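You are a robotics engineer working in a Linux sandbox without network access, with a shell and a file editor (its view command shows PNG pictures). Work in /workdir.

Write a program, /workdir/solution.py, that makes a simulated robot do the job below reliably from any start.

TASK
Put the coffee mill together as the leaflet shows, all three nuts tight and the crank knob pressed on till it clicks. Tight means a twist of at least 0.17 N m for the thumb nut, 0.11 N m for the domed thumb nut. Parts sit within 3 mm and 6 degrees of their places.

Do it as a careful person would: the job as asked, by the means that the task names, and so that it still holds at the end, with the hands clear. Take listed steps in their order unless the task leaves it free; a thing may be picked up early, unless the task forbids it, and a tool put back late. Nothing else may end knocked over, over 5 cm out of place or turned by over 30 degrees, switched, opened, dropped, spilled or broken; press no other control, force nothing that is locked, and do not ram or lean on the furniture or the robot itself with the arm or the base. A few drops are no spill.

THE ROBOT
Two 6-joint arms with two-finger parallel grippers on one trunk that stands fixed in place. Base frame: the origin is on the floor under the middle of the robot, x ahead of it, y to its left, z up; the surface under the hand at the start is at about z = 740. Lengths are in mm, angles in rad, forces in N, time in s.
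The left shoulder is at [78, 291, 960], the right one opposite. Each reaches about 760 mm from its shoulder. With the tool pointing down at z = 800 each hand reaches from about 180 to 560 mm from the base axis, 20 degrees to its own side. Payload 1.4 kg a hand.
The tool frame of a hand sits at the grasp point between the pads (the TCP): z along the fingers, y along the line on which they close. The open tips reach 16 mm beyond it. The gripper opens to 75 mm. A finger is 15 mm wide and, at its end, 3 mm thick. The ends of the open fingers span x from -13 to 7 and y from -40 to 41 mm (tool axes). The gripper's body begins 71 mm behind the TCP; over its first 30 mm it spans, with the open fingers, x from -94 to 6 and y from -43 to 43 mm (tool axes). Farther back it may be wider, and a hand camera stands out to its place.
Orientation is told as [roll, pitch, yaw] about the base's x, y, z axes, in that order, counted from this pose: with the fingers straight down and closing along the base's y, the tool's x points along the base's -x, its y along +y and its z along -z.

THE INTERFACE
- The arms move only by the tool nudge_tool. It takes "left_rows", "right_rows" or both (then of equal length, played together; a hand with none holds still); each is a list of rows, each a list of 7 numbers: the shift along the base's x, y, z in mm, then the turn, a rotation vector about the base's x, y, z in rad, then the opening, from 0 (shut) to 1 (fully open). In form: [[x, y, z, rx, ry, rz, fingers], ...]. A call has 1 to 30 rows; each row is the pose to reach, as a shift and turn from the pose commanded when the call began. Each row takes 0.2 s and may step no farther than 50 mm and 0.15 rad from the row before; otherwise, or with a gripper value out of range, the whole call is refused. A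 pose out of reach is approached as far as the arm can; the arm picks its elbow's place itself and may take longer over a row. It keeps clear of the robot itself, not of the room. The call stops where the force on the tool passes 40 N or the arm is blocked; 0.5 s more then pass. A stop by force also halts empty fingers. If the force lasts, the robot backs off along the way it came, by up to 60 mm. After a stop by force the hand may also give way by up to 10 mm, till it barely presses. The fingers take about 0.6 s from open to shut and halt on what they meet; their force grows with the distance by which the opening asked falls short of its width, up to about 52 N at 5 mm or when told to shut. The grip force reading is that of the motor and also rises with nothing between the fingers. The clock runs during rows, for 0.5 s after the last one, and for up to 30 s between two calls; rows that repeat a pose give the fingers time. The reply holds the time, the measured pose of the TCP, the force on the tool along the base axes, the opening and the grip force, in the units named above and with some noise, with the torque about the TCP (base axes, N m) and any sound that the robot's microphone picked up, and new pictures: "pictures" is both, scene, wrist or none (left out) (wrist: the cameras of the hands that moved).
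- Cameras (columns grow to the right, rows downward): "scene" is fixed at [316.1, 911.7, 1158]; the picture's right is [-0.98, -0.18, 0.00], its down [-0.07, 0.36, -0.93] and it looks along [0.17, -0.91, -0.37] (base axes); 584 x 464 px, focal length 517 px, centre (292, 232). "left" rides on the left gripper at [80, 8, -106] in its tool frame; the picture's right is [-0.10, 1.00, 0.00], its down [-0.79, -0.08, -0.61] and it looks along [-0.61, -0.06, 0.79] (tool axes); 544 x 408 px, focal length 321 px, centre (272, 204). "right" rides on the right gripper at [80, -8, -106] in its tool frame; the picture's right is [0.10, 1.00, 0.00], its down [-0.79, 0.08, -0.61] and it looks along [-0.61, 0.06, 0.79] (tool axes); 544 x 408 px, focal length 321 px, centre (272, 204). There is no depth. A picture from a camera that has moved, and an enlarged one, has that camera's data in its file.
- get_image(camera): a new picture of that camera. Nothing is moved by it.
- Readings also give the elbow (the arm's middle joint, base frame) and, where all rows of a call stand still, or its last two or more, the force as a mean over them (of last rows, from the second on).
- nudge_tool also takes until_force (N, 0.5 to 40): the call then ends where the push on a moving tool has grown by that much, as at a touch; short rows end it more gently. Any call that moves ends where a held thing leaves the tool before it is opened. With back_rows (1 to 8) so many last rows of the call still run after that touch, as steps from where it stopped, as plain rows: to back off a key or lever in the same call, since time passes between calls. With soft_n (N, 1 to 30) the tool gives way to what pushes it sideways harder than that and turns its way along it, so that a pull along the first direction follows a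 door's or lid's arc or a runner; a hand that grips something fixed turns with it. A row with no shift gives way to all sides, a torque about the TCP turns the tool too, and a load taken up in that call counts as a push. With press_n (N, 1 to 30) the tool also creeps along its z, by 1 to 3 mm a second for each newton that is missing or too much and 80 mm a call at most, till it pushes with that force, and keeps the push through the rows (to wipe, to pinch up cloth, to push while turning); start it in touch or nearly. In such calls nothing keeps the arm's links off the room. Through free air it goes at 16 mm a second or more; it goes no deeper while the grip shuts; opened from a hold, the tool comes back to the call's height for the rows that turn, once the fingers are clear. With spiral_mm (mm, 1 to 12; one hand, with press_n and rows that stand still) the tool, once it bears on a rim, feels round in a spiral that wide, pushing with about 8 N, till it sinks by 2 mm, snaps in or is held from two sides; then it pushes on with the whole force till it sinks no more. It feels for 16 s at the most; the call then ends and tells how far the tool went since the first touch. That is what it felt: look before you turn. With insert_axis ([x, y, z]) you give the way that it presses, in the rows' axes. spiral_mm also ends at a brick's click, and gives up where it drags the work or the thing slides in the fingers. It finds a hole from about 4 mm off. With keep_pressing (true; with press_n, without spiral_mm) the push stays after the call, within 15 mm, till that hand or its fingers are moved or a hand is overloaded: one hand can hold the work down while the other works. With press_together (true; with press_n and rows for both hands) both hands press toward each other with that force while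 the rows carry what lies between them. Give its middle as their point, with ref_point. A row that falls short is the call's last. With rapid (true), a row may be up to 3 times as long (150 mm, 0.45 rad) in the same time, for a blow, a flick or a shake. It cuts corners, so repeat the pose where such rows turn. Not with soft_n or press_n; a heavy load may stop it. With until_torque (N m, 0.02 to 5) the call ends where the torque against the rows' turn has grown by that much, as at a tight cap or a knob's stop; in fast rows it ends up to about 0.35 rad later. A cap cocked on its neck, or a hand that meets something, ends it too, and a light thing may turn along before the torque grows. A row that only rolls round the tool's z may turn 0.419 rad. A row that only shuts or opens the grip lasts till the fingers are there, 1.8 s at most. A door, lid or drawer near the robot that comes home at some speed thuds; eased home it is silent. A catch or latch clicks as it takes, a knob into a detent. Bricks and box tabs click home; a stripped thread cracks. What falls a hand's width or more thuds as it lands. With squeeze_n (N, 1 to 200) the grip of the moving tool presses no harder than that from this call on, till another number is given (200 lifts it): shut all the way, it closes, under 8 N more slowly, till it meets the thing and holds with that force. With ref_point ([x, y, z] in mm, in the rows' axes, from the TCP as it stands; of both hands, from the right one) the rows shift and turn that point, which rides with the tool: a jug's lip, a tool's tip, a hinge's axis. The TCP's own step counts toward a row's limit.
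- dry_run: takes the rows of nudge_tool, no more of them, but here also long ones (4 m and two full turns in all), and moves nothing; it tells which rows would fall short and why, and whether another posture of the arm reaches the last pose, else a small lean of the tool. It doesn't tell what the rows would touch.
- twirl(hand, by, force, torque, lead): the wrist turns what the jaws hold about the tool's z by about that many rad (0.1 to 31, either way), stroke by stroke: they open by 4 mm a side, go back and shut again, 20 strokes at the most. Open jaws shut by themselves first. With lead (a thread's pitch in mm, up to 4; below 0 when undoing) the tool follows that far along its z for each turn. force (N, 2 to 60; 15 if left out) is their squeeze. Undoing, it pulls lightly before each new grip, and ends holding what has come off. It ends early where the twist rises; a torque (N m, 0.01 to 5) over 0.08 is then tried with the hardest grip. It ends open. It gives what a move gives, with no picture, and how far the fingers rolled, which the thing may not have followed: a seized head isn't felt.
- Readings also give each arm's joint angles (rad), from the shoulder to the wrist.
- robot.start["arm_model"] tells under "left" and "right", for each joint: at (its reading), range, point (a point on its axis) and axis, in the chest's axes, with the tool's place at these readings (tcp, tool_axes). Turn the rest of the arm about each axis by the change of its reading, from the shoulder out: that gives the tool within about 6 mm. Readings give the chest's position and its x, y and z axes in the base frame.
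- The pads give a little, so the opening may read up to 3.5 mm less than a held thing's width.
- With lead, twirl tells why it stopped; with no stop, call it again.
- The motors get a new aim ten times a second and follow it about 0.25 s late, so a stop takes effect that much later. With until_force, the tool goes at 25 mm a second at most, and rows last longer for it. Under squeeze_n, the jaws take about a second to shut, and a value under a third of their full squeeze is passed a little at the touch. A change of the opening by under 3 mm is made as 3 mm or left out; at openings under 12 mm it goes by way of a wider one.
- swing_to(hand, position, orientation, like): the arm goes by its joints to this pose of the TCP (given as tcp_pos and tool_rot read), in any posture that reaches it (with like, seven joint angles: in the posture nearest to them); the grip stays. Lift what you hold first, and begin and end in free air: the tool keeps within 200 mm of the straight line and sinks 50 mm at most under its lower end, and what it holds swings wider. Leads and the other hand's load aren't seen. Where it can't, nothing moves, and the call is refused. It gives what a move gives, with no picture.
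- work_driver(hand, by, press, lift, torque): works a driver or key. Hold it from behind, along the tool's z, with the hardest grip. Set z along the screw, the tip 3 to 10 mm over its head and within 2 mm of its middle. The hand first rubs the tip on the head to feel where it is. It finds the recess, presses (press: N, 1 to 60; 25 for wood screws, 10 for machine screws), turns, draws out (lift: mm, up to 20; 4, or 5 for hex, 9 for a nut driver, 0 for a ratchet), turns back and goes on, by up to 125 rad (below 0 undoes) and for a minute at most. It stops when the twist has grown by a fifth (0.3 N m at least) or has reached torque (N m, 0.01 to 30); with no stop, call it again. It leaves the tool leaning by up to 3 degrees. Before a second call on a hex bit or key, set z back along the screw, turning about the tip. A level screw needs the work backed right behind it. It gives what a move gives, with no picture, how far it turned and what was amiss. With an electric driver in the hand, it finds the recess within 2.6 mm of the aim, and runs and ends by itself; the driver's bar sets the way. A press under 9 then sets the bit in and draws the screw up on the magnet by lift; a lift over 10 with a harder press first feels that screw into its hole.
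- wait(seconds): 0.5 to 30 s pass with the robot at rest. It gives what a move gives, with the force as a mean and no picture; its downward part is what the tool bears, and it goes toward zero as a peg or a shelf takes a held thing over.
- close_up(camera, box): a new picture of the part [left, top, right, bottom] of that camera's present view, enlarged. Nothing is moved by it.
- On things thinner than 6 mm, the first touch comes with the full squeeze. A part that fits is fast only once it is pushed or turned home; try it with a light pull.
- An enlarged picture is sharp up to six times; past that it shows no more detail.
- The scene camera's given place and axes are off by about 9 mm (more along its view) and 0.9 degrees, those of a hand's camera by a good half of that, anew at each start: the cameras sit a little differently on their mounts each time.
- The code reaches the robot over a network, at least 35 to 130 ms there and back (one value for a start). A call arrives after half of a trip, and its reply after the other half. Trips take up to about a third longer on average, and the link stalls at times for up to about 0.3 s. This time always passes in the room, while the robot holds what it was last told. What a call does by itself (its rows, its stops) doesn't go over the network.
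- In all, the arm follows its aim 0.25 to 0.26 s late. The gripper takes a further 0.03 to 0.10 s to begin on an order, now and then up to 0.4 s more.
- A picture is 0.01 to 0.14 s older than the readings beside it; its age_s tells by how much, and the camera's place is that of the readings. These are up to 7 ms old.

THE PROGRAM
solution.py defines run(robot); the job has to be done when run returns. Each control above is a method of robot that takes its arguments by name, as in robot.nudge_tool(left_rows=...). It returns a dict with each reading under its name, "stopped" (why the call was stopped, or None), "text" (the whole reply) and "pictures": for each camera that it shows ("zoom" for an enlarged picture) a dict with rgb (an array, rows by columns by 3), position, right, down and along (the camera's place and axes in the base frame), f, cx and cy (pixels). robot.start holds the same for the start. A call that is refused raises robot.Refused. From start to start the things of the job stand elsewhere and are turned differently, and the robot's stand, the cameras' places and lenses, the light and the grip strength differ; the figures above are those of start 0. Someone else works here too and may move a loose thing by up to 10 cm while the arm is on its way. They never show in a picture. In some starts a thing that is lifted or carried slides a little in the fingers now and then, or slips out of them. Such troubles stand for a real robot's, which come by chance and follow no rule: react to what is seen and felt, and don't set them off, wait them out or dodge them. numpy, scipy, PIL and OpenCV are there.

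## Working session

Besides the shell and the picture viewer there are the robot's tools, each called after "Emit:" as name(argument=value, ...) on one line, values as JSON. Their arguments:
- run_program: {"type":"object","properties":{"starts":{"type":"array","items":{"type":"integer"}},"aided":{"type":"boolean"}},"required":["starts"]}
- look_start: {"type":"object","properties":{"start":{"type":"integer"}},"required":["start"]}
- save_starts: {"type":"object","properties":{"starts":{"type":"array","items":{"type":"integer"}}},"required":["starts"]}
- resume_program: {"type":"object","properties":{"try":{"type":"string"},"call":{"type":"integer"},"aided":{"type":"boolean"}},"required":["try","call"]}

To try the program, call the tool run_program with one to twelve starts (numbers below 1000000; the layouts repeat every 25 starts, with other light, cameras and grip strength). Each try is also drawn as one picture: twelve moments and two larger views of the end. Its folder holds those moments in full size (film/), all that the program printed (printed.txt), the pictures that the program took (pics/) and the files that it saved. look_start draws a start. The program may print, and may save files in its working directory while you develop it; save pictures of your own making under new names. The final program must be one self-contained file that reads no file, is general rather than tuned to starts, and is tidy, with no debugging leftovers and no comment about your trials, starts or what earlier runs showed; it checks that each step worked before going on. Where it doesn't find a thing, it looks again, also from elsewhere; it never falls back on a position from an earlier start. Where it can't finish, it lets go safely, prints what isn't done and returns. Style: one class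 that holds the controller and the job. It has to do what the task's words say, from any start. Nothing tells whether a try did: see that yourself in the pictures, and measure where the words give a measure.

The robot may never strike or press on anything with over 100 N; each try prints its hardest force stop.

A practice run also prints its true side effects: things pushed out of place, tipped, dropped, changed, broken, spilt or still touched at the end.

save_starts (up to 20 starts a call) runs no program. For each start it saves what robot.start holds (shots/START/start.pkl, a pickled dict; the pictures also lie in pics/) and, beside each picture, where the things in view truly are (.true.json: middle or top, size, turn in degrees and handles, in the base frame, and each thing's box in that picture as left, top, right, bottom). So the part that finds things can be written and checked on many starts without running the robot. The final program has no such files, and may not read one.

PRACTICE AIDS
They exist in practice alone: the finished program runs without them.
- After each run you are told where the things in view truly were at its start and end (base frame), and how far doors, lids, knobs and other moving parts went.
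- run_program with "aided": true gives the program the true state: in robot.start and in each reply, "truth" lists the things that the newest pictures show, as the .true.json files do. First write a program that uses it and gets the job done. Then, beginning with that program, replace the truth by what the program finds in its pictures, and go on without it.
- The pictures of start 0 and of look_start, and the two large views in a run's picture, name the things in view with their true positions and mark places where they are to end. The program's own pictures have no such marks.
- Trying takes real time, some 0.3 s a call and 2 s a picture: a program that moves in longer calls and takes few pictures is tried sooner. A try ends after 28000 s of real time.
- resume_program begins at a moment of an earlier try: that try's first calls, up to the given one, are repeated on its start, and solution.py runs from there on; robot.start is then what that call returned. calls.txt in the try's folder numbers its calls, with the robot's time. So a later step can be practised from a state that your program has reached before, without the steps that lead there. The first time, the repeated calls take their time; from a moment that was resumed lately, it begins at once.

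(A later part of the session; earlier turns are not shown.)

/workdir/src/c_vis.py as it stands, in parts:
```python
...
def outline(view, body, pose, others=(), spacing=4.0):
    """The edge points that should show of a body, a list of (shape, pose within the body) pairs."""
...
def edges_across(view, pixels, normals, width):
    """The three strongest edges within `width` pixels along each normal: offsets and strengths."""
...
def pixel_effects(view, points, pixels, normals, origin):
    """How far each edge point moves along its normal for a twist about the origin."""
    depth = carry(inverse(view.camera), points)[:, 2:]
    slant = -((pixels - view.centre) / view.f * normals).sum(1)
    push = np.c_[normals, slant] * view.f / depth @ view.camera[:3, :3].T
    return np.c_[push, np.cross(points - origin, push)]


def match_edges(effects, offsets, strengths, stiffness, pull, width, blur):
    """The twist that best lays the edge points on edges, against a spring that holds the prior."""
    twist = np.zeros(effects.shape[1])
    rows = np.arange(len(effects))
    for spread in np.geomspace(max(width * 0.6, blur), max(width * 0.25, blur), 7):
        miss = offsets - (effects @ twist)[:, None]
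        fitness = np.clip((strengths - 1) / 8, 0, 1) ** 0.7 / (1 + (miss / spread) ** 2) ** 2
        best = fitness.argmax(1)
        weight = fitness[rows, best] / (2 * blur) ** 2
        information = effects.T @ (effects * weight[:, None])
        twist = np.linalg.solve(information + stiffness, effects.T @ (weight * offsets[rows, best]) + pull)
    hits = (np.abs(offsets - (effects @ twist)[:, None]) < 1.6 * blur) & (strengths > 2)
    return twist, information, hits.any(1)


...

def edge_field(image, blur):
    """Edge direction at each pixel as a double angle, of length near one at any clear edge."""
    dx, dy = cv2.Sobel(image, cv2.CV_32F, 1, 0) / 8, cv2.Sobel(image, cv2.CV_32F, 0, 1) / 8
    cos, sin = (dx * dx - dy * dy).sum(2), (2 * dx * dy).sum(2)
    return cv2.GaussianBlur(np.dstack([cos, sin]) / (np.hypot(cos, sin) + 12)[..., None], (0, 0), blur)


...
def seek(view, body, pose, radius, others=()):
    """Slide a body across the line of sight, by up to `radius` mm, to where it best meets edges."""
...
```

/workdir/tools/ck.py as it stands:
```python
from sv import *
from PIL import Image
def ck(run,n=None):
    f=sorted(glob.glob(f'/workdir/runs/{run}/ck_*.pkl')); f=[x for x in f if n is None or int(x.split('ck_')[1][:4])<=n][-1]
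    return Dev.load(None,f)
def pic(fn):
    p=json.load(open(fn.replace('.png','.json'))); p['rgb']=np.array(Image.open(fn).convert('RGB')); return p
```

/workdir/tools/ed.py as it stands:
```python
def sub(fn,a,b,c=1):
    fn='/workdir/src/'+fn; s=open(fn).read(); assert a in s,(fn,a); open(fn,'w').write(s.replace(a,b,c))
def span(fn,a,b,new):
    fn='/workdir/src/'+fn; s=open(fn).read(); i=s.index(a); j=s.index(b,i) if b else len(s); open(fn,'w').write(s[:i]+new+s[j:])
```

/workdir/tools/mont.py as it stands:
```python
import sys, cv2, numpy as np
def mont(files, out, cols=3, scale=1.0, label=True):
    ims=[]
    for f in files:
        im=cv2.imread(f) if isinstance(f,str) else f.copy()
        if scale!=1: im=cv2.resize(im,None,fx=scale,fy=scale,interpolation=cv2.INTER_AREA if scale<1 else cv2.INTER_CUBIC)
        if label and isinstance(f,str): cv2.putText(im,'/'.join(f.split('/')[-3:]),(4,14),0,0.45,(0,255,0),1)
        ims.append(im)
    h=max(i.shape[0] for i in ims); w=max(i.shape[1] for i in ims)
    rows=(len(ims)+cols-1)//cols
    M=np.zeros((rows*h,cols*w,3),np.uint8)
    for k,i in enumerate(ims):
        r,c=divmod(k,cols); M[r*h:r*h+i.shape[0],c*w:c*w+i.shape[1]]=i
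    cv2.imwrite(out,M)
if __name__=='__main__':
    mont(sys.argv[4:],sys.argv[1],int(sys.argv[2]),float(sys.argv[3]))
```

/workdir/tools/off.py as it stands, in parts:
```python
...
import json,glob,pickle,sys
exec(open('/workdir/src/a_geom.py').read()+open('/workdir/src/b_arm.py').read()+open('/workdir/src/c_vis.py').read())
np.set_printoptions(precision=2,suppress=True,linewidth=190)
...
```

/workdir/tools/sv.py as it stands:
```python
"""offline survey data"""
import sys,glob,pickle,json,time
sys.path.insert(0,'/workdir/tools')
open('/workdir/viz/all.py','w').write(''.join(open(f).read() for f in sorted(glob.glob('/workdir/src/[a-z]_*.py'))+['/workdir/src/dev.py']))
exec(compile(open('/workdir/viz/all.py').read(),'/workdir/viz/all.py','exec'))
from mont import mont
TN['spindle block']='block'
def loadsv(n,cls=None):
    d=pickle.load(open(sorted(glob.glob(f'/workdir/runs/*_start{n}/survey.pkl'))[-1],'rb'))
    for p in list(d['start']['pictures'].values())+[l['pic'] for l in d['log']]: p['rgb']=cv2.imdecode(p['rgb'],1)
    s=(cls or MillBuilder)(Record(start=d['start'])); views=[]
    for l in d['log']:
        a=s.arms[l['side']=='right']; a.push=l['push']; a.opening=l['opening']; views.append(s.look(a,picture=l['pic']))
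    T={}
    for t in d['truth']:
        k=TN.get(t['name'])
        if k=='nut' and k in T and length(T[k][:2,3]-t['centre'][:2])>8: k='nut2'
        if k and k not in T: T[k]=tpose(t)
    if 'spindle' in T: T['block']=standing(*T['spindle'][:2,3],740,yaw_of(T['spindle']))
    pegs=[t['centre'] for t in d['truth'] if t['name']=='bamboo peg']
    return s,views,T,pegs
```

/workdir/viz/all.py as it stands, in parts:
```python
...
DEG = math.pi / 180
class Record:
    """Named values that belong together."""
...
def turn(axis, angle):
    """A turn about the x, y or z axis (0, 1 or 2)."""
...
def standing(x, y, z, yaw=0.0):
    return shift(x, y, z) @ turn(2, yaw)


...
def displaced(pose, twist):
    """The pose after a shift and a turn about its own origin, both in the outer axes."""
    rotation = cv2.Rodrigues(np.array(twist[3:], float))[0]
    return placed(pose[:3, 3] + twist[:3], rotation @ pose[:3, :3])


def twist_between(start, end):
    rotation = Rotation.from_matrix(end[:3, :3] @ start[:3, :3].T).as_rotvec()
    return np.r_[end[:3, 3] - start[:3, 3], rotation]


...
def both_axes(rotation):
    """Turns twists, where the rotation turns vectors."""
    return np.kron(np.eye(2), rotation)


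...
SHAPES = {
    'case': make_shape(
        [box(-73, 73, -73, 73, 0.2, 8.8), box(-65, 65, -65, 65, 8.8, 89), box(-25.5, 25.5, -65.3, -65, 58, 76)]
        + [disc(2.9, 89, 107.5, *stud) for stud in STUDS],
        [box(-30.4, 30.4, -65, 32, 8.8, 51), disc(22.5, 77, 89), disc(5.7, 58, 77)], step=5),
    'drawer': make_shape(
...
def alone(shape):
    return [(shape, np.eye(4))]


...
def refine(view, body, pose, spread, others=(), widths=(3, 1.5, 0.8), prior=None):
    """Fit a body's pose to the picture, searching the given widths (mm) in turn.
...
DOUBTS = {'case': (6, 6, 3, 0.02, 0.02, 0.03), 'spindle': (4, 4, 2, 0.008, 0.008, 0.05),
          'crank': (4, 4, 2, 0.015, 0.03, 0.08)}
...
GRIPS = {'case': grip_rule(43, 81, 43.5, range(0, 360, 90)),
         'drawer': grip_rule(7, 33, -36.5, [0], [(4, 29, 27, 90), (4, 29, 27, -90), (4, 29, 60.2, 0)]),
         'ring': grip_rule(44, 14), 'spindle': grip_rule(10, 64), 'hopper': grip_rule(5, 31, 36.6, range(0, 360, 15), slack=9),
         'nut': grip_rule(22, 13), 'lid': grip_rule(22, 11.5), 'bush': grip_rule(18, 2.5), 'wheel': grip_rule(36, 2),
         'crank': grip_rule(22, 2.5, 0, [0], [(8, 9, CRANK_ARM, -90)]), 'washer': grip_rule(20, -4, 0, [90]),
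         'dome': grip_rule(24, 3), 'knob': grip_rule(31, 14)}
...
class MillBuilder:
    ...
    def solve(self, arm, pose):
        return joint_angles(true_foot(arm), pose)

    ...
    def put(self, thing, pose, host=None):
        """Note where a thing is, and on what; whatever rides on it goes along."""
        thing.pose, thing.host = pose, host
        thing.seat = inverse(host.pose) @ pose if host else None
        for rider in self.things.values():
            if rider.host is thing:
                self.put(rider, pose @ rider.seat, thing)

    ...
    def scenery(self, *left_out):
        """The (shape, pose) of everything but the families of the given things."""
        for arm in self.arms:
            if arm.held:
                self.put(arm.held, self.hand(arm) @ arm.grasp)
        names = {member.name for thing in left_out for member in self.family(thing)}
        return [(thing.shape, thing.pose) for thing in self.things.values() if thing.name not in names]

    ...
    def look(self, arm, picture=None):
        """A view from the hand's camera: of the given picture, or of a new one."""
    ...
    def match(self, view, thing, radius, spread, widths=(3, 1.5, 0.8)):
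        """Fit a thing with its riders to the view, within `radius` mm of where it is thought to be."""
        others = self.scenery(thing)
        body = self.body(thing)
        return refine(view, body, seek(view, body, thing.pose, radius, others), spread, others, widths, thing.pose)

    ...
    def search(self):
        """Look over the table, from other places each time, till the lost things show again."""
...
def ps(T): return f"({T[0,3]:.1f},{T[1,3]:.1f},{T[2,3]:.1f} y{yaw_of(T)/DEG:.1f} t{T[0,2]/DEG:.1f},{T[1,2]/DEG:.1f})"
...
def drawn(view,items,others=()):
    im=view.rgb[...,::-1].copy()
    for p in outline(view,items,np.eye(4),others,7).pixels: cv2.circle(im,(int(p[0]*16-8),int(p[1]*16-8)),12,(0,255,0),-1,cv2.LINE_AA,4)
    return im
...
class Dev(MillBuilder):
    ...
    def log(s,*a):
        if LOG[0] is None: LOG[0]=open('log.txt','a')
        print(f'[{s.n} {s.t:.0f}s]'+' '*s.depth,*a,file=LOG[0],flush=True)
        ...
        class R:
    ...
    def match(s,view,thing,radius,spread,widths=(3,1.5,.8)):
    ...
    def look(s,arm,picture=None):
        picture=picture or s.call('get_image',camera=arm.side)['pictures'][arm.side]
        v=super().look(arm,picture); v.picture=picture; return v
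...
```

```bash
cd /workdir; cat > tools/lg.sh <<'E'
#!/bin/bash
# lg.sh run first last [width] : log lines by call number
awk -v a=$2 -v b=$3 '{n=substr($1,2)+0} n>=a&&n<=b' /workdir/runs/$1/log.txt | grep -v ' held (\|weigh\|lower $\|confirm' | sed -E 's/^\[([0-9]+) [0-9]+s\] */\1 /; s/T@0//; s/\[ +/[/g; s/  +/ /g; s/\{.squeeze_n.: ([0-9]+)\}/\1/; s/ d \[[^]]*\]//' | cut -c1-${4:-130} | awk '/ at \[/{sub(/^.* at /,""); printf "%s",$0; next} /stroke/{printf "%s ",$4; next} {print}'
E
tools/lg.sh 042_start115 203 460 | grep -v 'see l case 0.[789]'
```

```text
203 pick left hopper (505,510,788 y45 p25)
206 see l hopper 0.66/628 (533.4,481.8,740.7 y14.4 t-0.6,0.3) (543,479,740 y-166 t0)
210 grip l 200 0.0 (508,507,796 y44 p26)
211 SETBACK hopper the fingers missed the hopper < finish_part fit fetch pick
215 pick left hopper (556,454,789 y44 p25)
218 see l hopper 0.74/612 (536.0,482.6,741.0 y14.4 t-1.0,-0.8) (546,477,740 y-166 t0)
222 grip l 200 2.6 (561,454,789 y44 p25)
225 see l hopper* 0.74/659 (534.8,482.6,784.8 y11.1 t-0.1,-0.7) (545,477,780 y-170 t1)
228 see l hopper* 0.71/631 (330.4,144.9,872.2 y-118.0 t1.6,0.8) (336,140,868 y61 t2)
229 slide_on [0.7 -0.7 0. ] (294,146,922 y-85 p23)
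[-2.6 2.1 -0.5][3.2 1.9 -0.1][1.8 1.9 -2. ]235 slide_on -> False
237 see l hopper* 0.77/648 (334.0,147.3,872.0 y-119.0 t0.2,0.3) (339,144,869 y61 t1)
238 slide_on [-0.7 0.7 -0. ] (297,147,922 y-85 p21)
[2.6 -1.8 -0.3][-0.7 4.5 -0.9][-3.7 7.7 -0.8]244 slide_on -> False
246 see l hopper* 0.77/640 (335.6,146.2,871.7 y-118.5 t-0.1,0.3) (340,141,869 y61 t1)
247 slide_on [0.7 -0.7 0. ] (298,145,922 y-85 p20)
[-1.7 4.3 -1. ][-1.7 5.6 -1.7][0.2 5.6 -0.9][4.1 2.6 -0.3][2.9 2.5 -2.1]255 slide_on -> False
257 see l hopper* 0.79/640 (335.1,146.2,870.0 y-118.4 t0.4,-0.1) (340,142,867 y61 t1)
258 slide_on [-0.7 0.7 -0. ] (298,145,920 y-85 p20)
[2.4 -2.2 -0.8][2.6 -1.3 -0.9][-0.6 -0.2 -2. ][-1.2 -0. -1.9][-0.5 0.3 -1.8]266 slide_on -> False
268 see l hopper* 0.78/647 (336.0,145.4,871.4 y-118.4 t-0.6,0.8) (340,141,868 y61 t1)
269 slide_on [0.7 -0.7 0. ] (298,145,921 y-85 p20)
[-2. 3.3 -0.9][-2.1 5.1 -1.8][1.2 3.5 -1.2][4.7 1.3 -0.9][3.5 0.9 -2.3]277 slide_on -> False
278 SETBACK hopper the hopper does not go on < finish_part fit
279 grip l 200 2.0 (297,145,921 y-85 p19)
280 set_down (536.0,482.6,741.0 y14.4 t0.0,0.0)
282 see l hopper* 0.79/658 (539.7,481.6,785.5 y14.4 t-0.7,-0.1) (549,476,783 y-166 t1)
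284 let_go (563,455,792 y48 p19)
288 see l hopper 0.76/649 (540.1,481.8,744.9 y14.0 t-0.6,-0.1) (549,477,740 y-166 t0)
290 pick left hopper (518,452,793 y-31 p25)
293 see l hopper 0.76/580 (536.3,485.3,742.1 y15.4 t-0.2,-0.3) (549,477,740 y-166 t0)
294 SETBACK hopper the hopper lies the other way round < finish_part fit fetch pick
296 pick left hopper (516,516,790 y30 p13)
299 see l hopper 0.64/708 (540.0,484.3,741.4 y105.2 t-1.0,-1.0) (549,477,740 y-166 t0)
300 SETBACK hopper the hopper lies the other way round < finish_part fit fetch pick
302 pick left hopper (569,463,790 y60 p26)
305 see l hopper 0.70/562 (540.1,484.1,740.7 y-165.1 t-0.6,-1.3) (549,477,740 y-166 t0)
309 grip l 200 3.2 (573,463,791 y60 p25)
311 !! nudge_tool stopped in row 7 (left hand): the held thing left the tool; the commanded pose is now the measured one ['stopped
311 SETBACK hopper stopped in row 7 (left hand): the held thing left the tool; the commanded pose is now the measured one < finish
312 grip l 200 0.0 (576,464,843 y60 p26)
312 search ['hopper']
323 find hopper 126/126/121 (550.0,480.0,740.0 y11.6 t0.0,0.0) (559,471,740 y-170 t0)
325 pick left hopper (549,517,788 y-3 p25)
328 see l hopper 0.79/615 (547.9,478.6,741.6 y10.5 t-0.5,-0.1) (559,471,740 y-170 t0)
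332 grip l 200 2.0 (548,516,793 y-4 p25)
335 see l hopper* 0.84/673 (545.7,477.6,780.5 y7.6 t-0.5,-1.3) (555,471,775 y-174 t2)
338 see l hopper* 0.84/660 (333.8,146.2,872.3 y61.7 t0.1,0.6) (339,144,871 y-119 t1)
339 slide_on [0.7 -0.7 0. ] (304,171,925 y50 p24)
[-0.7 3. -0.8][1.8 -0.1 -2.4][0.2 -0.3 -7. ]345 slide_on -> True
[0.3 0.4 6.6][0.4 -0.6 7.2][1.2 -0.9 7.5][1. -0. 6.5][0.8 -0.7 7.4][0.6 -0.1 0.9]351 lower -> True
351 let_go (305,169,884 y50 p25)
355 see l case 0.67/795 (335.8,143.1,741.1 y-118.2 t0.4,0.3) (340,143,740 y-119 t0)
356 see l hopper 0.78/405 (337.1,144.0,830.0 y-118.4 t0.1,0.4) (341,143,830 y-119 t0)
356 ===== first nut cpu 309
356 pick left first nut (249,293,774 y45 p13)
359 see l first nut 0.95/319 (247.9,294.2,741.7 y15.0 t-0.0,-0.1) (572,265,740 y134 t0)(258,292,740 y169 t0)
361 !! nudge_tool None ["left hand out of reach, approached as far as the arm can: row 4 (row 4: the arm would meet the robot's bo
361 SETBACK first nut the left arm fell short < finish_part fit fetch pick go drive send
363 pick left first nut (248,296,772 y-90 p13)
366 see l first nut 0.94/323 (246.7,296.9,741.1 y15.0 t0.2,0.0) (572,265,740 y134 t0)(258,292,740 y169 t0)
369 grip l 200 20.6 (245,298,769 y-90 p13)
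372 see l first nut* 0.94/268 (248.8,295.5,789.5 y15.1 t-0.4,0.4) (572,265,740 y134 t0)(259,292,788 y169 t1)
374 see l first nut* 0.99/269 (359.3,69.4,872.2 y61.6 t1.9,-1.3) (572,265,740 y134 t0)(364,66,872 y-145 t1)
375 see l case 0.60/709 (336.2,145.3,740.0 y-118.2 t-0.5,0.2) (340,143,740 y-119 t0)
375 slide_on [1. -0.3 -0. ] (358,71,900 y-44 p13)
[-3.1 1.4 -1.1][-3.1 1.4 -1.2][-1.4 0.6 -1. ][-1. 0.3 -1. ][11.1 -5.6 -2.7][11.3 -3.3 -7.4]384 slide_on -> True
384 lower -> False
386 see l first nut* 0.99/271 (359.0,74.8,870.1 y61.8 t-0.3,0.4) (572,265,740 y134 t0)(363,71,869 y-145 t2)
387 see l case 0.65/777 (336.9,146.3,741.6 y-119.1 t-0.8,-0.0) (340,143,740 y-119 t0)
387 slide_on [-1. 0.3 -0. ] (357,77,898 y-44 p15)
[4.2 -1. -1.6][3.5 -0.5 -3. ][3.2 -0.3 -3.3][2.2 -0.9 -1.5][-0.9 -1. -1.4][-2.3 -1.2 -2.7]396 slide_on -> False
398 see l first nut* 0.99/274 (356.3,74.2,870.4 y60.9 t-1.0,-0.4) (572,265,740 y134 t0)(361,71,869 y-146 t2)
399 see l case 0.63/767 (335.3,145.7,741.9 y-118.8 t-0.5,0.0) (340,143,740 y-119 t0)
399 slide_on [1. -0.3 -0. ] (354,76,898 y-45 p15)
[-3. -0.1 -1. ][-2.8 0.1 -2.9][-3. 0.2 -3.1][-1.6 -0.4 -2.8][-0.7 -0.6 -2.9][4.3 -3.3 -2.4][8.4 -4.4 -7.9]409 slide_on -> True
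409 lower -> False
411 see l first nut* 0.99/273 (357.7,74.9,873.1 y61.4 t-0.6,0.2) (572,265,740 y134 t0)(362,71,872 y-146 t2)
412 see l case 0.64/754 (337.0,146.7,741.6 y-119.0 t-0.8,-0.1) (340,143,740 y-119 t0)
412 slide_on [-1. 0.3 -0. ] (356,77,902 y-44 p15)
[3.3 -1.4 -1.4][3.2 -1.5 -2.6][-0.3 -1.8 -1.2][-4.4 -1.7 -0.3][-4.5 -1.1 -2.5]420 slide_on -> False
422 see l first nut* 0.98/275 (355.1,73.5,871.7 y61.0 t-1.0,-0.4) (572,265,740 y134 t0)(359,70,870 y-146 t2)
423 see l case 0.62/745 (335.1,146.3,741.9 y-118.2 t-0.2,-0.1) (340,143,740 y-119 t0)
423 slide_on [1. -0.3 -0. ] (353,75,900 y-44 p15)
[-3.9 -0.2 -0.8][-3.6 -0.4 -2.4][-1.9 -0.5 -2.6][-1.3 -0.8 -2.5][10.6 -4.7 -2.6][10.2 -3.1 -7.2]432 slide_on -> True
432 lower -> False
433 SETBACK first nut the first nut does not go on < finish_part fit
434 grip l 200 20.6 (354,76,900 y-44 p15)
435 set_down (246.7,296.9,741.1 y15.0 t0.0,0.0)
437 see l first nut* 0.96/274 (248.2,296.0,781.7 y14.9 t0.1,-0.6) (572,265,740 y134 t0)(259,293,780 y167 t1)
439 let_go (245,301,769 y-90 p15)
443 see l first nut 0.93/325 (246.0,297.7,741.4 y15.0 t0.1,0.1) (572,265,740 y134 t0)(257,294,740 y167 t0)
443 pick left first nut (245,296,771 y60 p13)
446 see l first nut 0.95/324 (246.5,295.0,741.3 y15.0 t0.0,-0.2) (572,265,740 y134 t0)(257,294,740 y167 t0)
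449 grip l 200 20.6 (244,293,771 y60 p13)
452 see l first nut* 0.94/268 (249.3,296.0,788.6 y15.2 t1.2,1.3) (572,265,740 y134 t0)(260,294,787 y167 t0)
454 see l first nut* 0.97/270 (359.3,75.4,874.6 y-13.1 t-0.3,-0.0) (572,265,740 y134 t0)(363,72,874 y139 t2)
455 slide_on [-0.7 0.7 -0. ] (356,74,904 y32 p15)
[2.3 -3. -1.4][2.2 -2.9 -2.4][1.8 -2.4 -1.4]
```

```bash
cd /workdir; tools/lg.sh 042_start115 196 270 | grep 'see l case'; tools/lg.sh 042_start115 336 339 | grep 'see l case'; ls runs/042_start115/ | grep 'v022\|v023' | head; python tools/mont.py viz/m.png 3 0.8 runs/042_start115/v0228* runs/042_start115/v0229* runs/042_start115/v0206* runs/042_start115/v0374* runs/042_start115/v0375* runs/042_start115/v0299*
```

```text
200 see l case 0.68/669 (335.0,144.7,741.2 y-118.3 t-0.4,0.1) (340,143,740 y-119 t0)
203 see l case 0.77/1419 (334.0,146.4,740.9 y-118.2 t-0.1,-0.2) (340,143,740 y-119 t0)
215 see l case 0.78/1374 (334.6,146.1,741.0 y-118.3 t-0.0,-0.2) (340,143,740 y-119 t0)
229 see l case 0.83/351 (335.0,146.9,740.9 y-118.3 t-0.0,-0.1) (340,143,740 y-119 t0)
238 see l case 0.82/427 (334.3,145.5,741.7 y-118.3 t-0.0,-0.0) (340,143,740 y-119 t0)
247 see l case 0.80/408 (335.1,146.3,740.9 y-118.3 t-0.0,0.0) (340,143,740 y-119 t0)
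258 see l case 0.85/426 (334.5,146.0,741.2 y-118.3 t-0.0,0.1) (340,143,740 y-119 t0)
269 see l case 0.84/424 (334.9,145.4,741.2 y-118.3 t-0.0,0.1) (340,143,740 y-119 t0)
339 see l case 0.81/460 (334.6,144.7,740.7 y-118.3 t0.1,0.1) (340,143,740 y-119 t0)
v0225_hopper.jpg
v0228_hopper.jpg
v0229_case.jpg
v0237_hopper.jpg
v0238_case.jpg
```

View /workdir/viz/m.png

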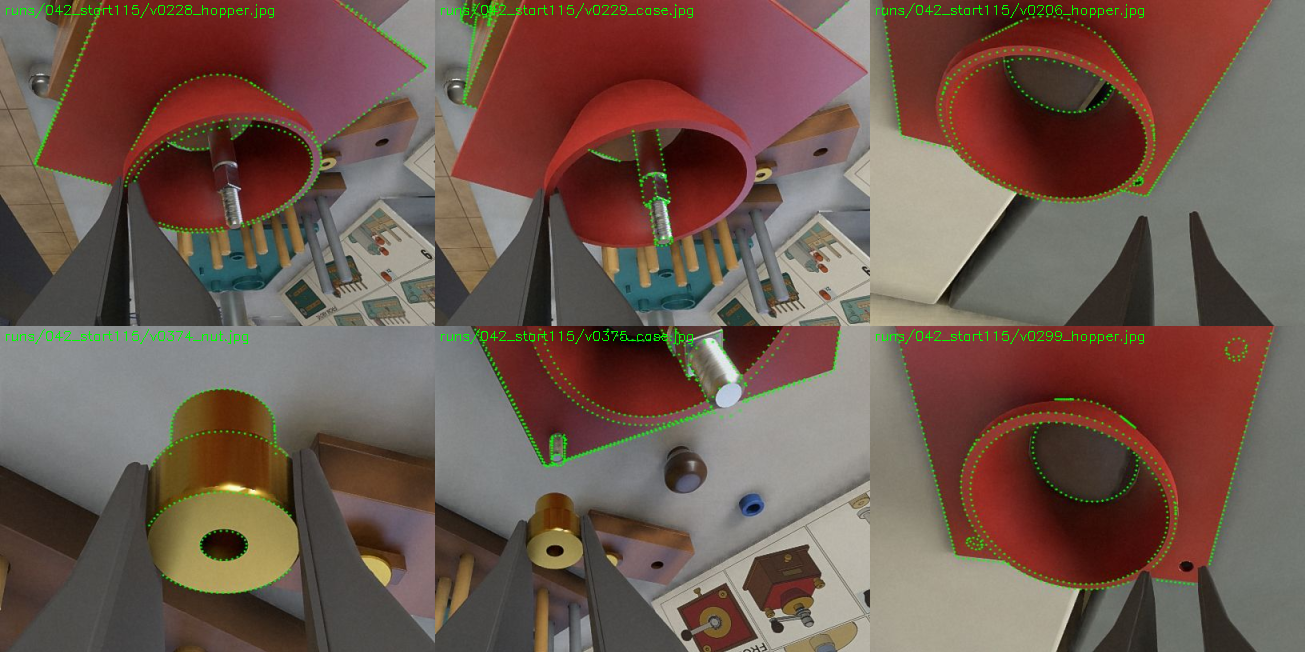

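```bash
cd /workdir/tools; ls ../runs/042_start115/pics | head -5; cat > vw.py <<'E'
from ck import *
def logged(run):
    """(call, side, name, held, support, pose, truth) of each sighting"""
    out=[]
    for l in open(f'/workdir/runs/{run}/log.txt'):
        m=re.match(r'\[(\d+) \d+s\] *see (\w) ([a-z ]+?)(\*?) ([\d.]+)/\d+ d \[.*?\] \(([-\d.]+),([-\d.]+),([-\d.]+) y([-\d.]+) t([-\d.]+),([-\d.]+)\) T@(\d+)(.*)',l)
        if m:
            x,y,z,yaw,a,b=map(float,m.groups()[5:11]); T=[tuple(map(float,t)) for t in re.findall(r'\(([-\d]+),([-\d]+),([-\d]+) y([-\d]+) t(\d+)\)',m[13])]
            out.append(Record(n=int(m[1]),side=m[2],name=m[3],held=bool(m[4]),support=float(m[5]),pose=displaced(standing(x,y,z,yaw*DEG),np.array([0,0,0,-b*DEG,a*DEG,0])),truth=min(T,key=lambda t:math.hypot(t[0]-x,t[1]-y)) if T and m[12]=='0' else None))
    return out
def viewof(s,run,n,side,opening):
    fn=glob.glob(f'/workdir/runs/{run}/pics/{n:03d}_*.png')[0]; a=s.arms[side=='r']; a.opening=opening
    return MillBuilder.look(s,a,pic(fn))
E
cat > t13.py <<'E'
from vw import *
run='042_start115'; s=ck(run,229); S=alone(SHAPES['hopper'])
for r in logged(run):
    if r.name=='hopper' and r.n in(206,218,228,237,299,338):
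        v=viewof(s,run,r.n,r.side,3 if r.held else 14); R=[]; rng=np.random.default_rng(0); t=time.time()
        for k in range(30):
            p=displaced(r.pose,rng.normal(size=6)*[2,2,2,.02,.02,.01]*(k>0)); f=refine(v,S,p,(6,6,4,.07,.07,.06),(),(1.5,.8),prior=r.pose); R.append((f.support,k,f))
        print(r.n,r.truth,f'{time.time()-t:.1f}s',f'{R[0][0]:.2f}',ps(R[0][2].pose))
        for sp,k,f in sorted(R,key=lambda r:-r[0])[:3]: print('   ',f'{sp:.2f}',ps(f.pose))
        cv2.imwrite(f'/workdir/viz/h{r.n}.jpg',drawn(v,[(SHAPES['hopper'],max(R,key=lambda r:r[0])[2].pose)]))
E
python t13.py; python mont.py ../viz/m.png 2 1.2 ../viz/h228.jpg ../viz/h206.jpg
```

```text
000_left.json
000_left.png
000_right.json
000_right.png
000_scene.json
206 (543.0, 479.0, 740.0, -166.0, 0.0) 0.1s 0.00 (533.4,481.8,740.7 y14.4 t-0.6,0.3)
    0.00 (533.4,481.8,740.7 y14.4 t-0.6,0.3)
    0.00 (536.0,483.7,739.3 y14.4 t-1.3,1.7)
    0.00 (528.7,481.4,738.2 y14.2 t-1.2,1.1)Traceback (most recent call last):
  File "/workdir/tools/t13.py", line 5, in <module>
    v=viewof(s,run,r.n,r.side,3 if r.held else 14); R=[]; rng=np.random.default_rng(0); t=time.time()
  File "/workdir/tools/vw.py", line 12, in viewof
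    fn=glob.glob(f'/workdir/runs/{run}/pics/{n:03d}_*.png')[0]; a=s.arms[side=='r']; a.opening=opening
       ~~~~~~~~~~~~~~~~~~~~~~~~~~~~~~~~~~~~~~~~~~~~~~~~~~~~^^^
IndexError: list index out of range
[ WARN:0@0.008] global loadsave.cpp:275 findDecoder imread_('../viz/h228.jpg'): can't open/read file: check file path/integrity
Traceback (most recent call last):
  File "/workdir/tools/mont.py", line 16, in <module>
    mont(sys.argv[4:],sys.argv[1],int(sys.argv[2]),float(sys.argv[3]))
    ~~~~^^^^^^^^^^^^^^^^^^^^^^^^^^^^^^^^^^^^^^^^^^^^^^^^^^^^^^^^^^^^^^
  File "/workdir/tools/mont.py", line 6, in mont
    if scale!=1: im=cv2.resize(im,None,fx=scale,fy=scale,interpolation=cv2.INTER_AREA if scale<1 else cv2.INTER_CUBIC)
                    ~~~~~~~~~~^^^^^^^^^^^^^^^^^^^^^^^^^^^^^^^^^^^^^^^^^^^^^^^^^^^^^^^^^^^^^^^^^^^^^^^^^^^^^^^^^^^^^^^^
cv2.error: OpenCV(4.12.0) /io/opencv/modules/imgproc/src/resize.cpp:4208: error: (-215:Assertion failed) !ssize.empty() in function 'resize'
```

View /workdir/viz/m.png

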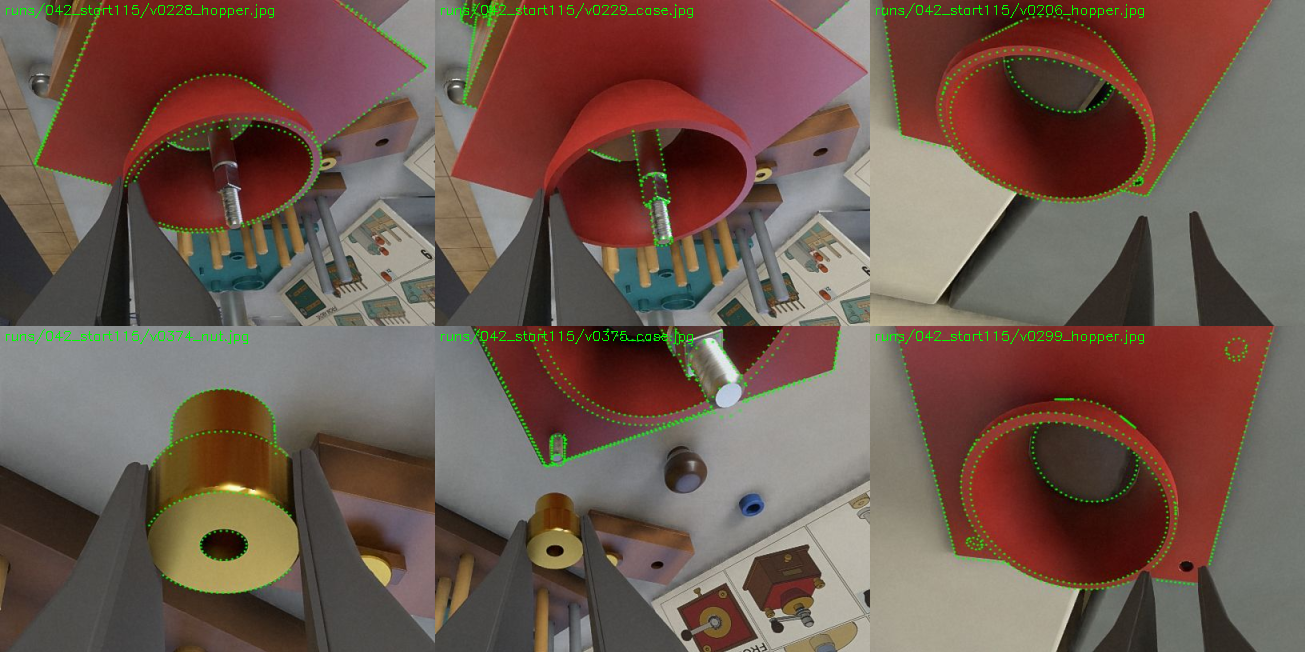

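```bash
cd /workdir/tools; sed -n '226,231p' ../runs/042_start115/calls.txt | cut -c1-150; ls ../runs/042_start115/pics | tail -2; grep -c 'close_up\|get_image' ../runs/042_start115/calls.txt
```

```text
226 534.8 s nudge_tool
227 537.2 s nudge_tool
228 537.3 s close_up
229 538.2 s close_up
230 540.4 s nudge_tool
231 541.8 s nudge_tool
999_zoom.json
999_zoom.png
260
```

```bash
cd /workdir/tools; ls ../runs/042_start115/pics | grep png | sed -n '50,70p' | tr '\n' ' '; grep 'close_up\|get_image' ../runs/042_start115/calls.txt | sed -n '47,67p' | awk '{printf "%s ",$1}'
```

```text
104_left.png 1050_zoom.png 1051_zoom.png 1057_zoom.png 1058_zoom.png 1059_zoom.png 1063_zoom.png 1064_zoom.png 1065_zoom.png 106_left.png 1077_left.png 1079_left.png 1081_left.png 1083_left.png 1085_left.png 1088_right.png 108_left.png 1090_right.png 1092_right.png 1094_right.png 1096_right.png 136 142 145 150 151 153 154 160 162 163 176 177 179 180 186 189 190 200 201 203 205 
```

```bash
cd /workdir/tools; python - <<'E'
s=open('vw.py').read()
s=s.replace("fn=glob.glob(f'/workdir/runs/{run}/pics/{n:03d}_*.png')[0];","fn=picfile(run,n);")
s+='''
@functools.lru_cache(None)
def picmap(run):
    F=sorted([f for f in glob.glob(f'/workdir/runs/{run}/pics/*.png') if '/000_' not in f],key=lambda f:int(f.split('/')[-1].split('_')[0]))
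    C=[int(l.split()[0]) for l in open(f'/workdir/runs/{run}/calls.txt') if 'close_up' in l or 'get_image' in l]
    assert len(F)==len(C),(len(F),len(C)); return dict(zip(C,F))
def picfile(run,n): return picmap(run)[n]
'''
open('vw.py','w').write(s)
E
python t13.py; python mont.py ../viz/m.png 2 1.2 ../viz/h228.jpg ../viz/h206.jpg
```

```text
206 (543.0, 479.0, 740.0, -166.0, 0.0) 1.3s 0.71 (534.0,482.0,740.8 y14.1 t-1.2,-0.3)
    0.76 (532.1,480.7,742.4 y14.3 t-0.5,-0.0)
    0.73 (533.9,482.0,740.9 y14.3 t-1.1,-0.2)
    0.71 (534.0,482.0,740.8 y14.1 t-1.2,-0.3)
218 (546.0, 477.0, 740.0, -166.0, 0.0) 1.1s 0.72 (535.8,482.3,741.6 y14.7 t-0.5,-1.0)
    0.84 (535.2,480.6,742.8 y14.2 t-0.3,-0.1)
    0.83 (535.2,480.6,742.8 y14.3 t-0.3,-0.1)
    0.74 (536.6,482.9,741.0 y14.3 t-0.7,-1.4)
228 (336.0, 140.0, 868.0, 61.0, 2.0) 1.2s 0.51 (329.8,145.1,873.3 y-118.3 t2.6,1.2)
    0.66 (328.4,142.2,871.7 y-118.1 t1.2,2.5)
    0.64 (328.3,142.4,871.8 y-117.9 t1.2,2.4)
    0.61 (327.8,142.9,872.2 y-119.3 t1.6,2.3)
237 (339.0, 144.0, 869.0, 61.0, 1.0) 1.7s 0.76 (334.1,147.2,872.0 y-119.1 t0.2,0.3)
    0.78 (333.9,146.6,871.6 y-118.6 t-0.2,0.3)
    0.76 (334.1,147.2,872.0 y-119.1 t0.2,0.3)
    0.60 (334.9,147.0,871.2 y-119.4 t0.2,2.4)
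299 (549.0, 477.0, 740.0, -166.0, 0.0) 1.7s 0.65 (540.1,484.3,741.3 y105.2 t-1.1,-1.1)
    0.65 (540.3,484.5,740.9 y105.1 t-1.2,-0.2)
    0.65 (540.1,484.3,741.3 y105.2 t-1.1,-1.1)
    0.64 (540.3,484.5,740.9 y105.1 t-1.0,-0.0)
338 (339.0, 144.0, 871.0, -119.0, 1.0) 1.7s 0.54 (333.8,146.0,871.4 y61.1 t0.8,1.2)
    0.69 (332.1,144.8,871.8 y61.4 t-0.0,0.7)
    0.66 (333.2,146.1,871.2 y60.2 t0.1,1.7)
    0.62 (333.8,145.4,870.4 y61.4 t-2.2,-0.1)
```

```bash
cd /workdir/tools; python - <<'E'
from ed import *
span('c_vis.py','def match_edges','def edge_field','''def match_edges(effects, offsets, strengths, stiffness, pull, width, blur, starts=1):
    """The twist that best lays the edge points on edges, against a spring that holds the prior.

    Edges that run side by side are easily mistaken for each other; more starts guard against that.
    """
    leeway = np.linalg.inv(effects.T @ effects / len(effects) / (0.16 * width) ** 2 + stiffness)
    twists = np.random.default_rng(0).normal(size=(starts, 6)) @ np.linalg.cholesky(leeway).T
    twists[0] = 0
    quality, rows = np.clip((strengths - 1) / 8, 0, 1) ** 0.7, np.arange(len(effects))
    spreads = (np.geomspace(max(width * 0.6, blur), max(width * 0.25, blur), 7) if starts == 1
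               else np.geomspace(max(width * 0.3, blur), 1.3 * blur, 10))
    for spread in spreads:
        fitness = quality / (1 + ((offsets - (twists @ effects.T)[..., None]) / spread) ** 2) ** 2
        best = fitness.argmax(2)
        weights = np.take_along_axis(fitness, best[..., None], 2)[..., 0] / (2 * blur) ** 2
        information = (effects.T * weights[:, None]) @ effects
        forces = (weights * offsets[rows, best]) @ effects + pull
        twists = np.linalg.solve(information + stiffness, forces[..., None])[..., 0]
    index = (weights.sum(1) * (2 * blur) ** 2 - (twists * (twists @ stiffness - 2 * pull)).sum(1)).argmax()
    hits = (np.abs(offsets - (effects @ twists[index])[:, None]) < 1.6 * blur) & (strengths > 2)
    return twists[index], information[index], hits.any(1)


def refine(view, body, pose, spread, others=(), widths=(3, 1.5, 0.8), prior=None, starts=1):
    """Fit a body's pose to the picture, searching the given widths (mm) in turn.

    spread is the doubt, in the prior pose's own axes, of its three shifts and three turns.
    """
    prior = pose if prior is None else prior
    axes = both_axes(prior[:3, :3])
    stiffness = axes @ np.diag(np.array(spread, float) ** -2) @ axes.T
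    for width in widths:
        edge = outline(view, body, pose, others)
        if len(edge.points) < 10:
            return Record(pose=pose, support=0.0, count=0, information=np.zeros((6, 6)), points=edge.points[:0], hits=[])
        pixels, blur = max(2, round(width * edge.scale)), max(0.75, 0.22 * edge.scale)
        twist, information, hits = match_edges(
            pixel_effects(view, edge.points, edge.pixels, edge.normals, pose[:3, 3]),
            *edges_across(view, edge.pixels, edge.normals, pixels), stiffness, stiffness @ twist_between(pose, prior),
            pixels, blur, starts if width > 1 else 1)
        pose = displaced(pose, twist)
    return Record(pose=pose, support=hits.mean(), count=len(hits), information=information, points=edge.points, hits=hits)


''')
E
cat > t13.py <<'E'
from vw import *
import collections
res=collections.defaultdict(list); rng=np.random.default_rng(0); tm=collections.Counter()
for run in('042_start115','042_start112'):
  cnt=collections.Counter()
  for r in logged(run):
    key=r.name.split()[-1]+'*'*r.held; cnt[key]+=1
    if r.name not in('hopper','case','drawer','spindle') or (r.name=='case' and cnt[key]%5) or (r.name=='spindle' and cnt[key]%4) or r.support<.55: continue
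    s=ck(run,r.n); t=s.things[r.name]; s.put(t,r.pose,t.host); v=viewof(s,run,r.n,r.side,GRIPS[t.kind].width if r.held else 25)
    body,others=s.body(t),s.scenery(t); spread=(4,4,2.5,.07,.07,.06) if r.held else DOUBTS.get(t.kind,(6,6,1.5,.01,.01,.05))
    if r.name=='case' and not r.held and r.n>(30 if 0 else 0) and key=='case' and r.support>.8 and 0: continue
    row=[]
    for k in range(2):
        p=displaced(r.pose,rng.normal(size=6)*np.minimum(np.array(spread)*.6,[2,2,1.5,.03,.03,.02])); p0=seek(v,body,p,8,others); o=[]
        for nm,kw in (('old',{}),('a',dict(starts=32)),('b',dict(starts=32,widths=(4,2.5,.8))),('c',dict(starts=16,widths=(4,3,2,.8)))):
            t0=time.time(); o.append(refine(v,body,p0,spread,others,prior=p,**kw).support); tm[nm]+=time.time()-t0
        res[key].append(o)
for k,v in res.items(): v=np.array(v); print(k,len(v),(v.mean(0)*100).round(),'bad',(v<v.max(1)[:,None]-.04).sum(0))
print({k:round(v/sum(map(len,res.values())),3) for k,v in tm.items()})
E
OMP_NUM_THREADS=1 python t13.py
```

```text
drawer 16 [72. 74. 74. 74.] bad [5 3 2 2]
drawer* 12 [65. 69. 71. 72.] bad [6 3 3 0]
case 36 [63. 65. 65. 65.] bad [7 0 0 1]
hopper 20 [74. 77. 77. 77.] bad [10  2  1  3]
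hopper* 22 [69. 74. 77. 77.] bad [11  5  2  0]
spindle 14 [67. 67. 67. 68.] bad [4 5 3 3]
{'old': 0.285, 'a': 0.319, 'b': 0.319, 'c': 0.412}
```

```bash
cd /workdir; cat > tools/t14.py <<'E'
import re,sys,math
for run in sys.argv[1:]:
    o=[]
    for l in open(f'/workdir/runs/{run}/log.txt'):
        m=re.search(r'pick (\w)\w+ ([a-z ]+) \((-?\d+),(-?\d+),(\d+) y(-?\d+) p(\d+)',l)
        if m: p=m; z=None; continue
        m=re.search(r'see \w [a-z ]+ [\d.]+/\d+ d \[ *([-\d.]+) +([-\d.]+) +([-\d.]+)',l)
        if m and 'p' in dir() and p and z is None: z=list(map(float,m.groups()))
        m=re.search(r'grip \w .*200} ([-\d.]+) \((-?\d+),(-?\d+),(\d+)',l)
        if m and p and z:
            d=[int(m[2+i])-int(p[3+i])-z[i] for i in range(3)]; r=math.hypot(int(p[3])-60,int(p[4])-(300 if p[1]=='l' else -300))
            o.append(f'{p[2][-6:]} r{r:.0f} p{p[7]} {d[0]:.0f},{d[1]:.0f},{d[2]:.0f}'); p=None
    print(run,' | '.join(o))
E
python tools/t14.py 042_start112 042_start114 042_start115; grep -h weigh runs/042_start11[25]/log.txt | sed -E 's/^\[[0-9]+ [0-9]+s\] *weigh //' | sort -s -k1,1 | awk '$1!=p{n=0} {p=$1;n++} n<=3' | sed -E 's/\[ +/[/g; s/  +/ /g; s/\.[0-9]([] ])/\1/g'; tools/lg.sh 042_start114 24 92
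```

```text
042_start112 case r296 p13 1,0,-0 | drawer r499 p13 -0,0,0 | drawer r411 p13 2,1,2 | case r347 p13 -0,0,1 | ring r503 p13 1,1,2 | pindle r515 p25 0,-1,1 | hopper r398 p25 2,-2,0 | st nut r482 p13 1,-1,0 | nd nut r467 p0 3,0,2 | lid r252 p13 -0,0,1 | bush r489 p13 1,-0,1 | wheel r362 p13 -2,2,-0 | crank r173 p0 -0,-1,0 | washer r533 p25 -0,-0,1 | dome r466 p13 0,0,-0
042_start114 drawer r423 p13 0,-0,0
042_start115 wheel r201 p13 -1,0,-0 | drawer r429 p0 1,-1,1 | st nut r546 p41 -2,-1,0 | case r338 p13 -0,-1,1 | case r306 p0 -2,-1,1 | ring r475 p13 -1,0,-1 | pindle r561 p25 2,-1,5 | hopper r492 p25 2,1,7 | hopper r519 p25 2,-1,-0 | hopper r534 p26 4,0,2 | hopper r535 p25 1,0,3 | st nut r188 p13 -2,-1,-2 | st nut r185 p13 -2,-0,0 | nd nut r505 p13 1,0,0 | lid r245 p13 1,1,1 | bush r538 p25 0,0,1 | wheel r351 p13 0,0,1 | crank r228 p0 0,-0,-1 | washer r511 p25 -1,1,-1 | dome r395 p35 -0,0,-0 | knob r468 p13 0,1,-0
bush 0 miss [-2. 1 -9. 7 -2 -2] perN [-0. -6. -3 -0 -0 0]
bush 0 miss [-0 -2 -9 12 -0 -0] perN [-0. -6 -4 -2. -1 -0]
case 7 miss [0 -2 1 -16 -1 3] perN [-0. -4 -3 -1 2 -2]
case 7 miss [-3 3 -10. 9 -4 5] perN [-0. -4 -3 -0 3 -2]
case 7 miss [-1 -3 8 -17. 10 -0] perN [-0. -4 -3 -1 -4 0]
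crank 0 miss [-3 0 0 7 2 0] perN [0. -1 -1 1 6 -0]
crank 0 miss [3 -5 3 2 1 1. ] perN [0. -3 -2 -0 -0 0. ]
dome 0 miss [-0 -3. -3 0 -2 -0] perN [-0. -5 -3 -0 0 -0]
dome 0 miss [-0 0 -24 23. -6. 2] perN [-0. -4 -3 -0 0 -0. ]
dome 0 miss [-0 -9. -11 31 8 -4] perN [-0. -4 -3 -1 0 -0]
drawer 0 miss [1 -0 12 -1 -0 0] perN [0. -6 -3 -0 3 -1]
drawer 0 miss [-1 0 2 -1 -1 -0] perN [-0. -4 -2 0. 2 -1]
drawer 0 miss [0 -5 6. -1 -1 0] perN [-0. -4 -2 0 1 0]
hopper 2 miss [0 -2 -0 0 3. -6] perN [0. -4 -3 -1 -3 2]
hopper 2 miss [0 6. -18 11 5 3] perN [0. -6 -3 -1 4 -3]
hopper 2 miss [-0 4 -7 0 1 4] perN [-0. -3 -4 -1 0 -3]
knob 0 miss [-0 -4 3 -0 0 -1] perN [-0. -5 -3 -0 0 -0]
knob 0 miss [-3 -4 5 -1 3 0] perN [-0. -4. -3 -0 2 -1]
knob 0 miss [-2 -2 -4 2. 0 2] perN [-0. -4. -3 0. 1 -1. ]
lid 2 miss [-1 -4 9 -3 3 -1] perN [0. -3. -2 -0 0 -0]
lid 2 miss [-0 -0. 6 -3 0 0] perN [0. -3. -2 -0 0 -0]
nut 0 miss [-0 -0 -7 5 -2 -1] perN [-0. -5 -3 -0 -0 0]
nut 0 miss [0 -2 0 3 -2 0] perN [-0. -5 -2 0 2. -0]
nut 0 miss [2 -0 -5 11 -0 -0] perN [0. -6 -4 -3 -2 -0. ]
ring 1 miss [-0 -15 12 -10 1 1] perN [-0. -6 -3 -0 -0 0]
ring 1 miss [-1 -0 -9 6 2. 0] perN [-0. -4 -3 -0 -0 0]
ring 1 miss [0 -1 -5 6 0 -1] perN [-0. -5 -3 -0 0 -0]
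spindle 1 miss [0 4 -19 14 -1 -1] perN [0. -6 -4. -1 -2. -0]
spindle 1 miss [-0 14 -35 22. 1 1] perN [-0. -6 -4. -1 -0 -0]
washer 0 miss [-0 -2 -3 2 -2 1. ] perN [-0. -6 -3 -1 1 0]
washer 0 miss [0 3 -8 16 0 0] perN [0. -6 -3 -1 -0 -0]
washer 0 miss [2. 15. -19 19 -9 -0] perN [0. -6 -3 -1 0 -0. ]
wheel 0 miss [-0 -5 -1 5 -2 -3] perN [-0. -4 -3. -0 0 -0]
wheel 0 miss [-2. 7 1 -4. 1 2] perN [-0. -2 -2 -0 -0 -0]
wheel 0 miss [-0 -5 -2 4 -1 -0] perN [0. -4 -3. -0 0 -0]
24 find lid 181 (348.0,230.0,740.0 y0.0 t0.0,0.0) (355,221,740 y-71 t0)
24 find hopper 153/152/145 (506.0,326.0,740.0 y-66.8 t0.0,0.0) (515,312,740 y111 t0)
24 find case 134/126/113 (422.0,74.0,740.0 y-86.7 t0.0,0.0) (423,63,740 y-89 t0)
24 find drawer 167/136 (264.0,38.1,740.0 y-168.8 t0.0,0.0) (265,35,740 y-173 t0)
24 find ring 168 (328.0,-152.0,740.0 y0.0 t0.0,0.0) (320,-153,740 y-42 t0)
24 find wheel 169 (548.0,40.0,740.0 y0.0 t0.0,0.0) (544,27,740 y0 t0)
24 find rack 110/107 (420.0,-272.0,740.0 y0.0 t0.0,0.0) T@24
24 find block 144/120 (583.8,-125.0,740.0 y-83.3 t0.0,0.0) T@24
24 find knob 157 (414.0,-96.0,740.0 y0.0 t0.0,0.0) (414,-102,740 y27 t0)
24 find first nut 174/158 (405.9,-190.0,740.0 y0.0 t0.0,0.0) (407,-196,740 y-57 t0)(587,188,740 y-77 t0)
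24 find second nut 158 (581.9,198.0,740.0 y0.0 t0.0,0.0) (407,-196,740 y-57 t0)(587,188,740 y-77 t0)
24 find bush 197 (262.0,-72.0,740.0 y0.0 t0.0,0.0) (264,-75,740 y-175 t0)
24 find crank 134/119/97 (243.1,224.3,740.0 y-102.7 t0.0,0.0) (242,180,740 y-102 t0)
24 find dome 123/95/92 (632.0,-224.0,740.0 y0.0 t0.0,0.0) (633,-231,740 y-29 t0)
24 ===== drawer cpu 43
24 choose_site -> (380.0,146.0,740.0 y-126.0 t0.0,0.0)
24 choose_dock -> (419.7,70.0,740.0 y-88.5 t0.0,0.0)
24 pick right drawer (253,76,790 y8 p13)
27 see r drawer 0.72/1225 (260.2,38.0,740.5 y-172.2 t0.2,0.0) (265,35,740 y-173 t0)
30 grip r 200 7.1 (253,74,791 y8 p13)
33 see r drawer* 0.72/929 (260.6,39.3,784.8 y-172.1 t-0.1,-0.1) (265,34,783 y-173 t0)
35 see r drawer* 0.68/915 (275.6,67.3,795.0 y-89.4 t0.4,-0.2) (280,63,793 y-90 t1)
36 see r case 0.79/203 (418.7,70.0,741.7 y-88.7 t0.6,-0.3) (423,63,740 y-89 t0)
43 see r case 0.90/184 (422.4,67.8,742.4 y-90.0 t0.4,0.1) (427,64,740 y-90 t0)
44 let_go (317,69,804 y91 p13)
47 shut_drawer 
50 see l case 0.30/867 (431.8,69.4,740.5 y-90.3 t0.3,1.1) (447,63,740 y-93 t0)
50 SETBACK drawer the case is not where it was < finish_drawer shut_drawer locate
50 search ['case']
60 find case 130/122/114 (444.0,70.0,740.0 y-93.4 t0.0,0.0) (447,63,740 y-93 t0)
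60 shut_drawer 
62 see l case 0.60/1003 (441.0,71.7,742.5 y-92.6 t0.2,0.4) (447,63,740 y-93 t0)
67 see l case 0.21/859 (431.6,66.6,745.8 y-93.2 t0.1,0.9) (496,67,740 y-82 t3)
67 SETBACK drawer the case is not where it was < finish_drawer shut_drawer locate
67 search ['case']
77 find case 52/51/48 LOST (478.0,92.0,740.0 y79.9 t0.0,0.0) (496,67,740 y-82 t3)
90 find case 85/82/76 (500.0,76.0,740.0 y100.0 t0.0,0.0) (496,67,740 y-82 t3)
90 shut_drawer 
90 SETBACK drawer neither hand can push the drawer < finish_drawer shut_drawer
90 shut_drawer 
90 SETBACK drawer neither hand can push the drawer < finish_drawer shut_drawer
90 shut_drawer 
90 SETBACK drawer neither hand can push the drawer < finish_drawer shut_drawer
90 shut_drawer 
90 SETBACK drawer neither hand can push the drawer < finish_drawer shut_drawer
90 shut_drawer 
90 SETBACK drawer neither hand can push the drawer < finish_drawer shut_drawer
90 shut_drawer 
90 SETBACK drawer neither hand can push the drawer < finish_drawer shut_drawer
90 tidy_up 
91 END cpu 67
92 case(496,67,740 y-82 t3) drawerT@0(407,52,741 y-79 t7) ringT@0(320,-153,740 y-42 t0) spindleT@0(584,-134,748 y-87 t0) hopperT@0
```

```bash
cd /workdir; python tools/mont.py viz/m.png 3 0.8 runs/042_start114/v0035* runs/042_start114/v0036* runs/042_start114/v0043* runs/042_start114/v0050_case* runs/042_start114/v0062* runs/042_start114/v0067_case*; grep -h '^\[3[5-9] \|^\[4[0-7] ' runs/042_start114/log.txt | cut -c1-170; sed -n 36,48p runs/042_start114/calls.txt | tr '\n' ';'
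```

```text
[35 108s] see r drawer* 0.68/915 d [-0.1 -0.1  0.2  0.1  0.3 -0. ] (275.6,67.3,795.0 y-89.4 t0.4,-0.2) T@0(280,63,793 y-90 t1)
[35 108s] held (275.6,67.3,795.0 y-89.4 t0.4,-0.2)
[36 108s] see r case 0.79/203 d [-1.  -0.   1.7  0.3  0.6 -0.2] (418.7,70.0,741.7 y-88.7 t0.6,-0.3) T@0(423,63,740 y-89 t0)
[43 120s] see r case 0.90/184 d [ 3.6 -2.2  0.7 -0.4 -0.2 -1.2] (422.4,67.8,742.4 y-90.0 t0.4,0.1) T@0(427,64,740 y-90 t0)
[44 124s] let_go (317,69,804 y91 p13)
[47 129s] shut_drawer 
36 108.2 s close_up;37 110.5 s nudge_tool;38 112.5 s nudge_tool;39 114.1 s nudge_tool;40 115.4 s nudge_tool;41 117.2 s nudge_tool;42 119.9 s nudge_tool;43 120.0 s close_up;44 124.3 s nudge_tool;45 125.1 s nudge_tool;46 126.9 s nudge_tool;47 128.8 s nudge_tool;48 133.8 s nudge_tool;
```

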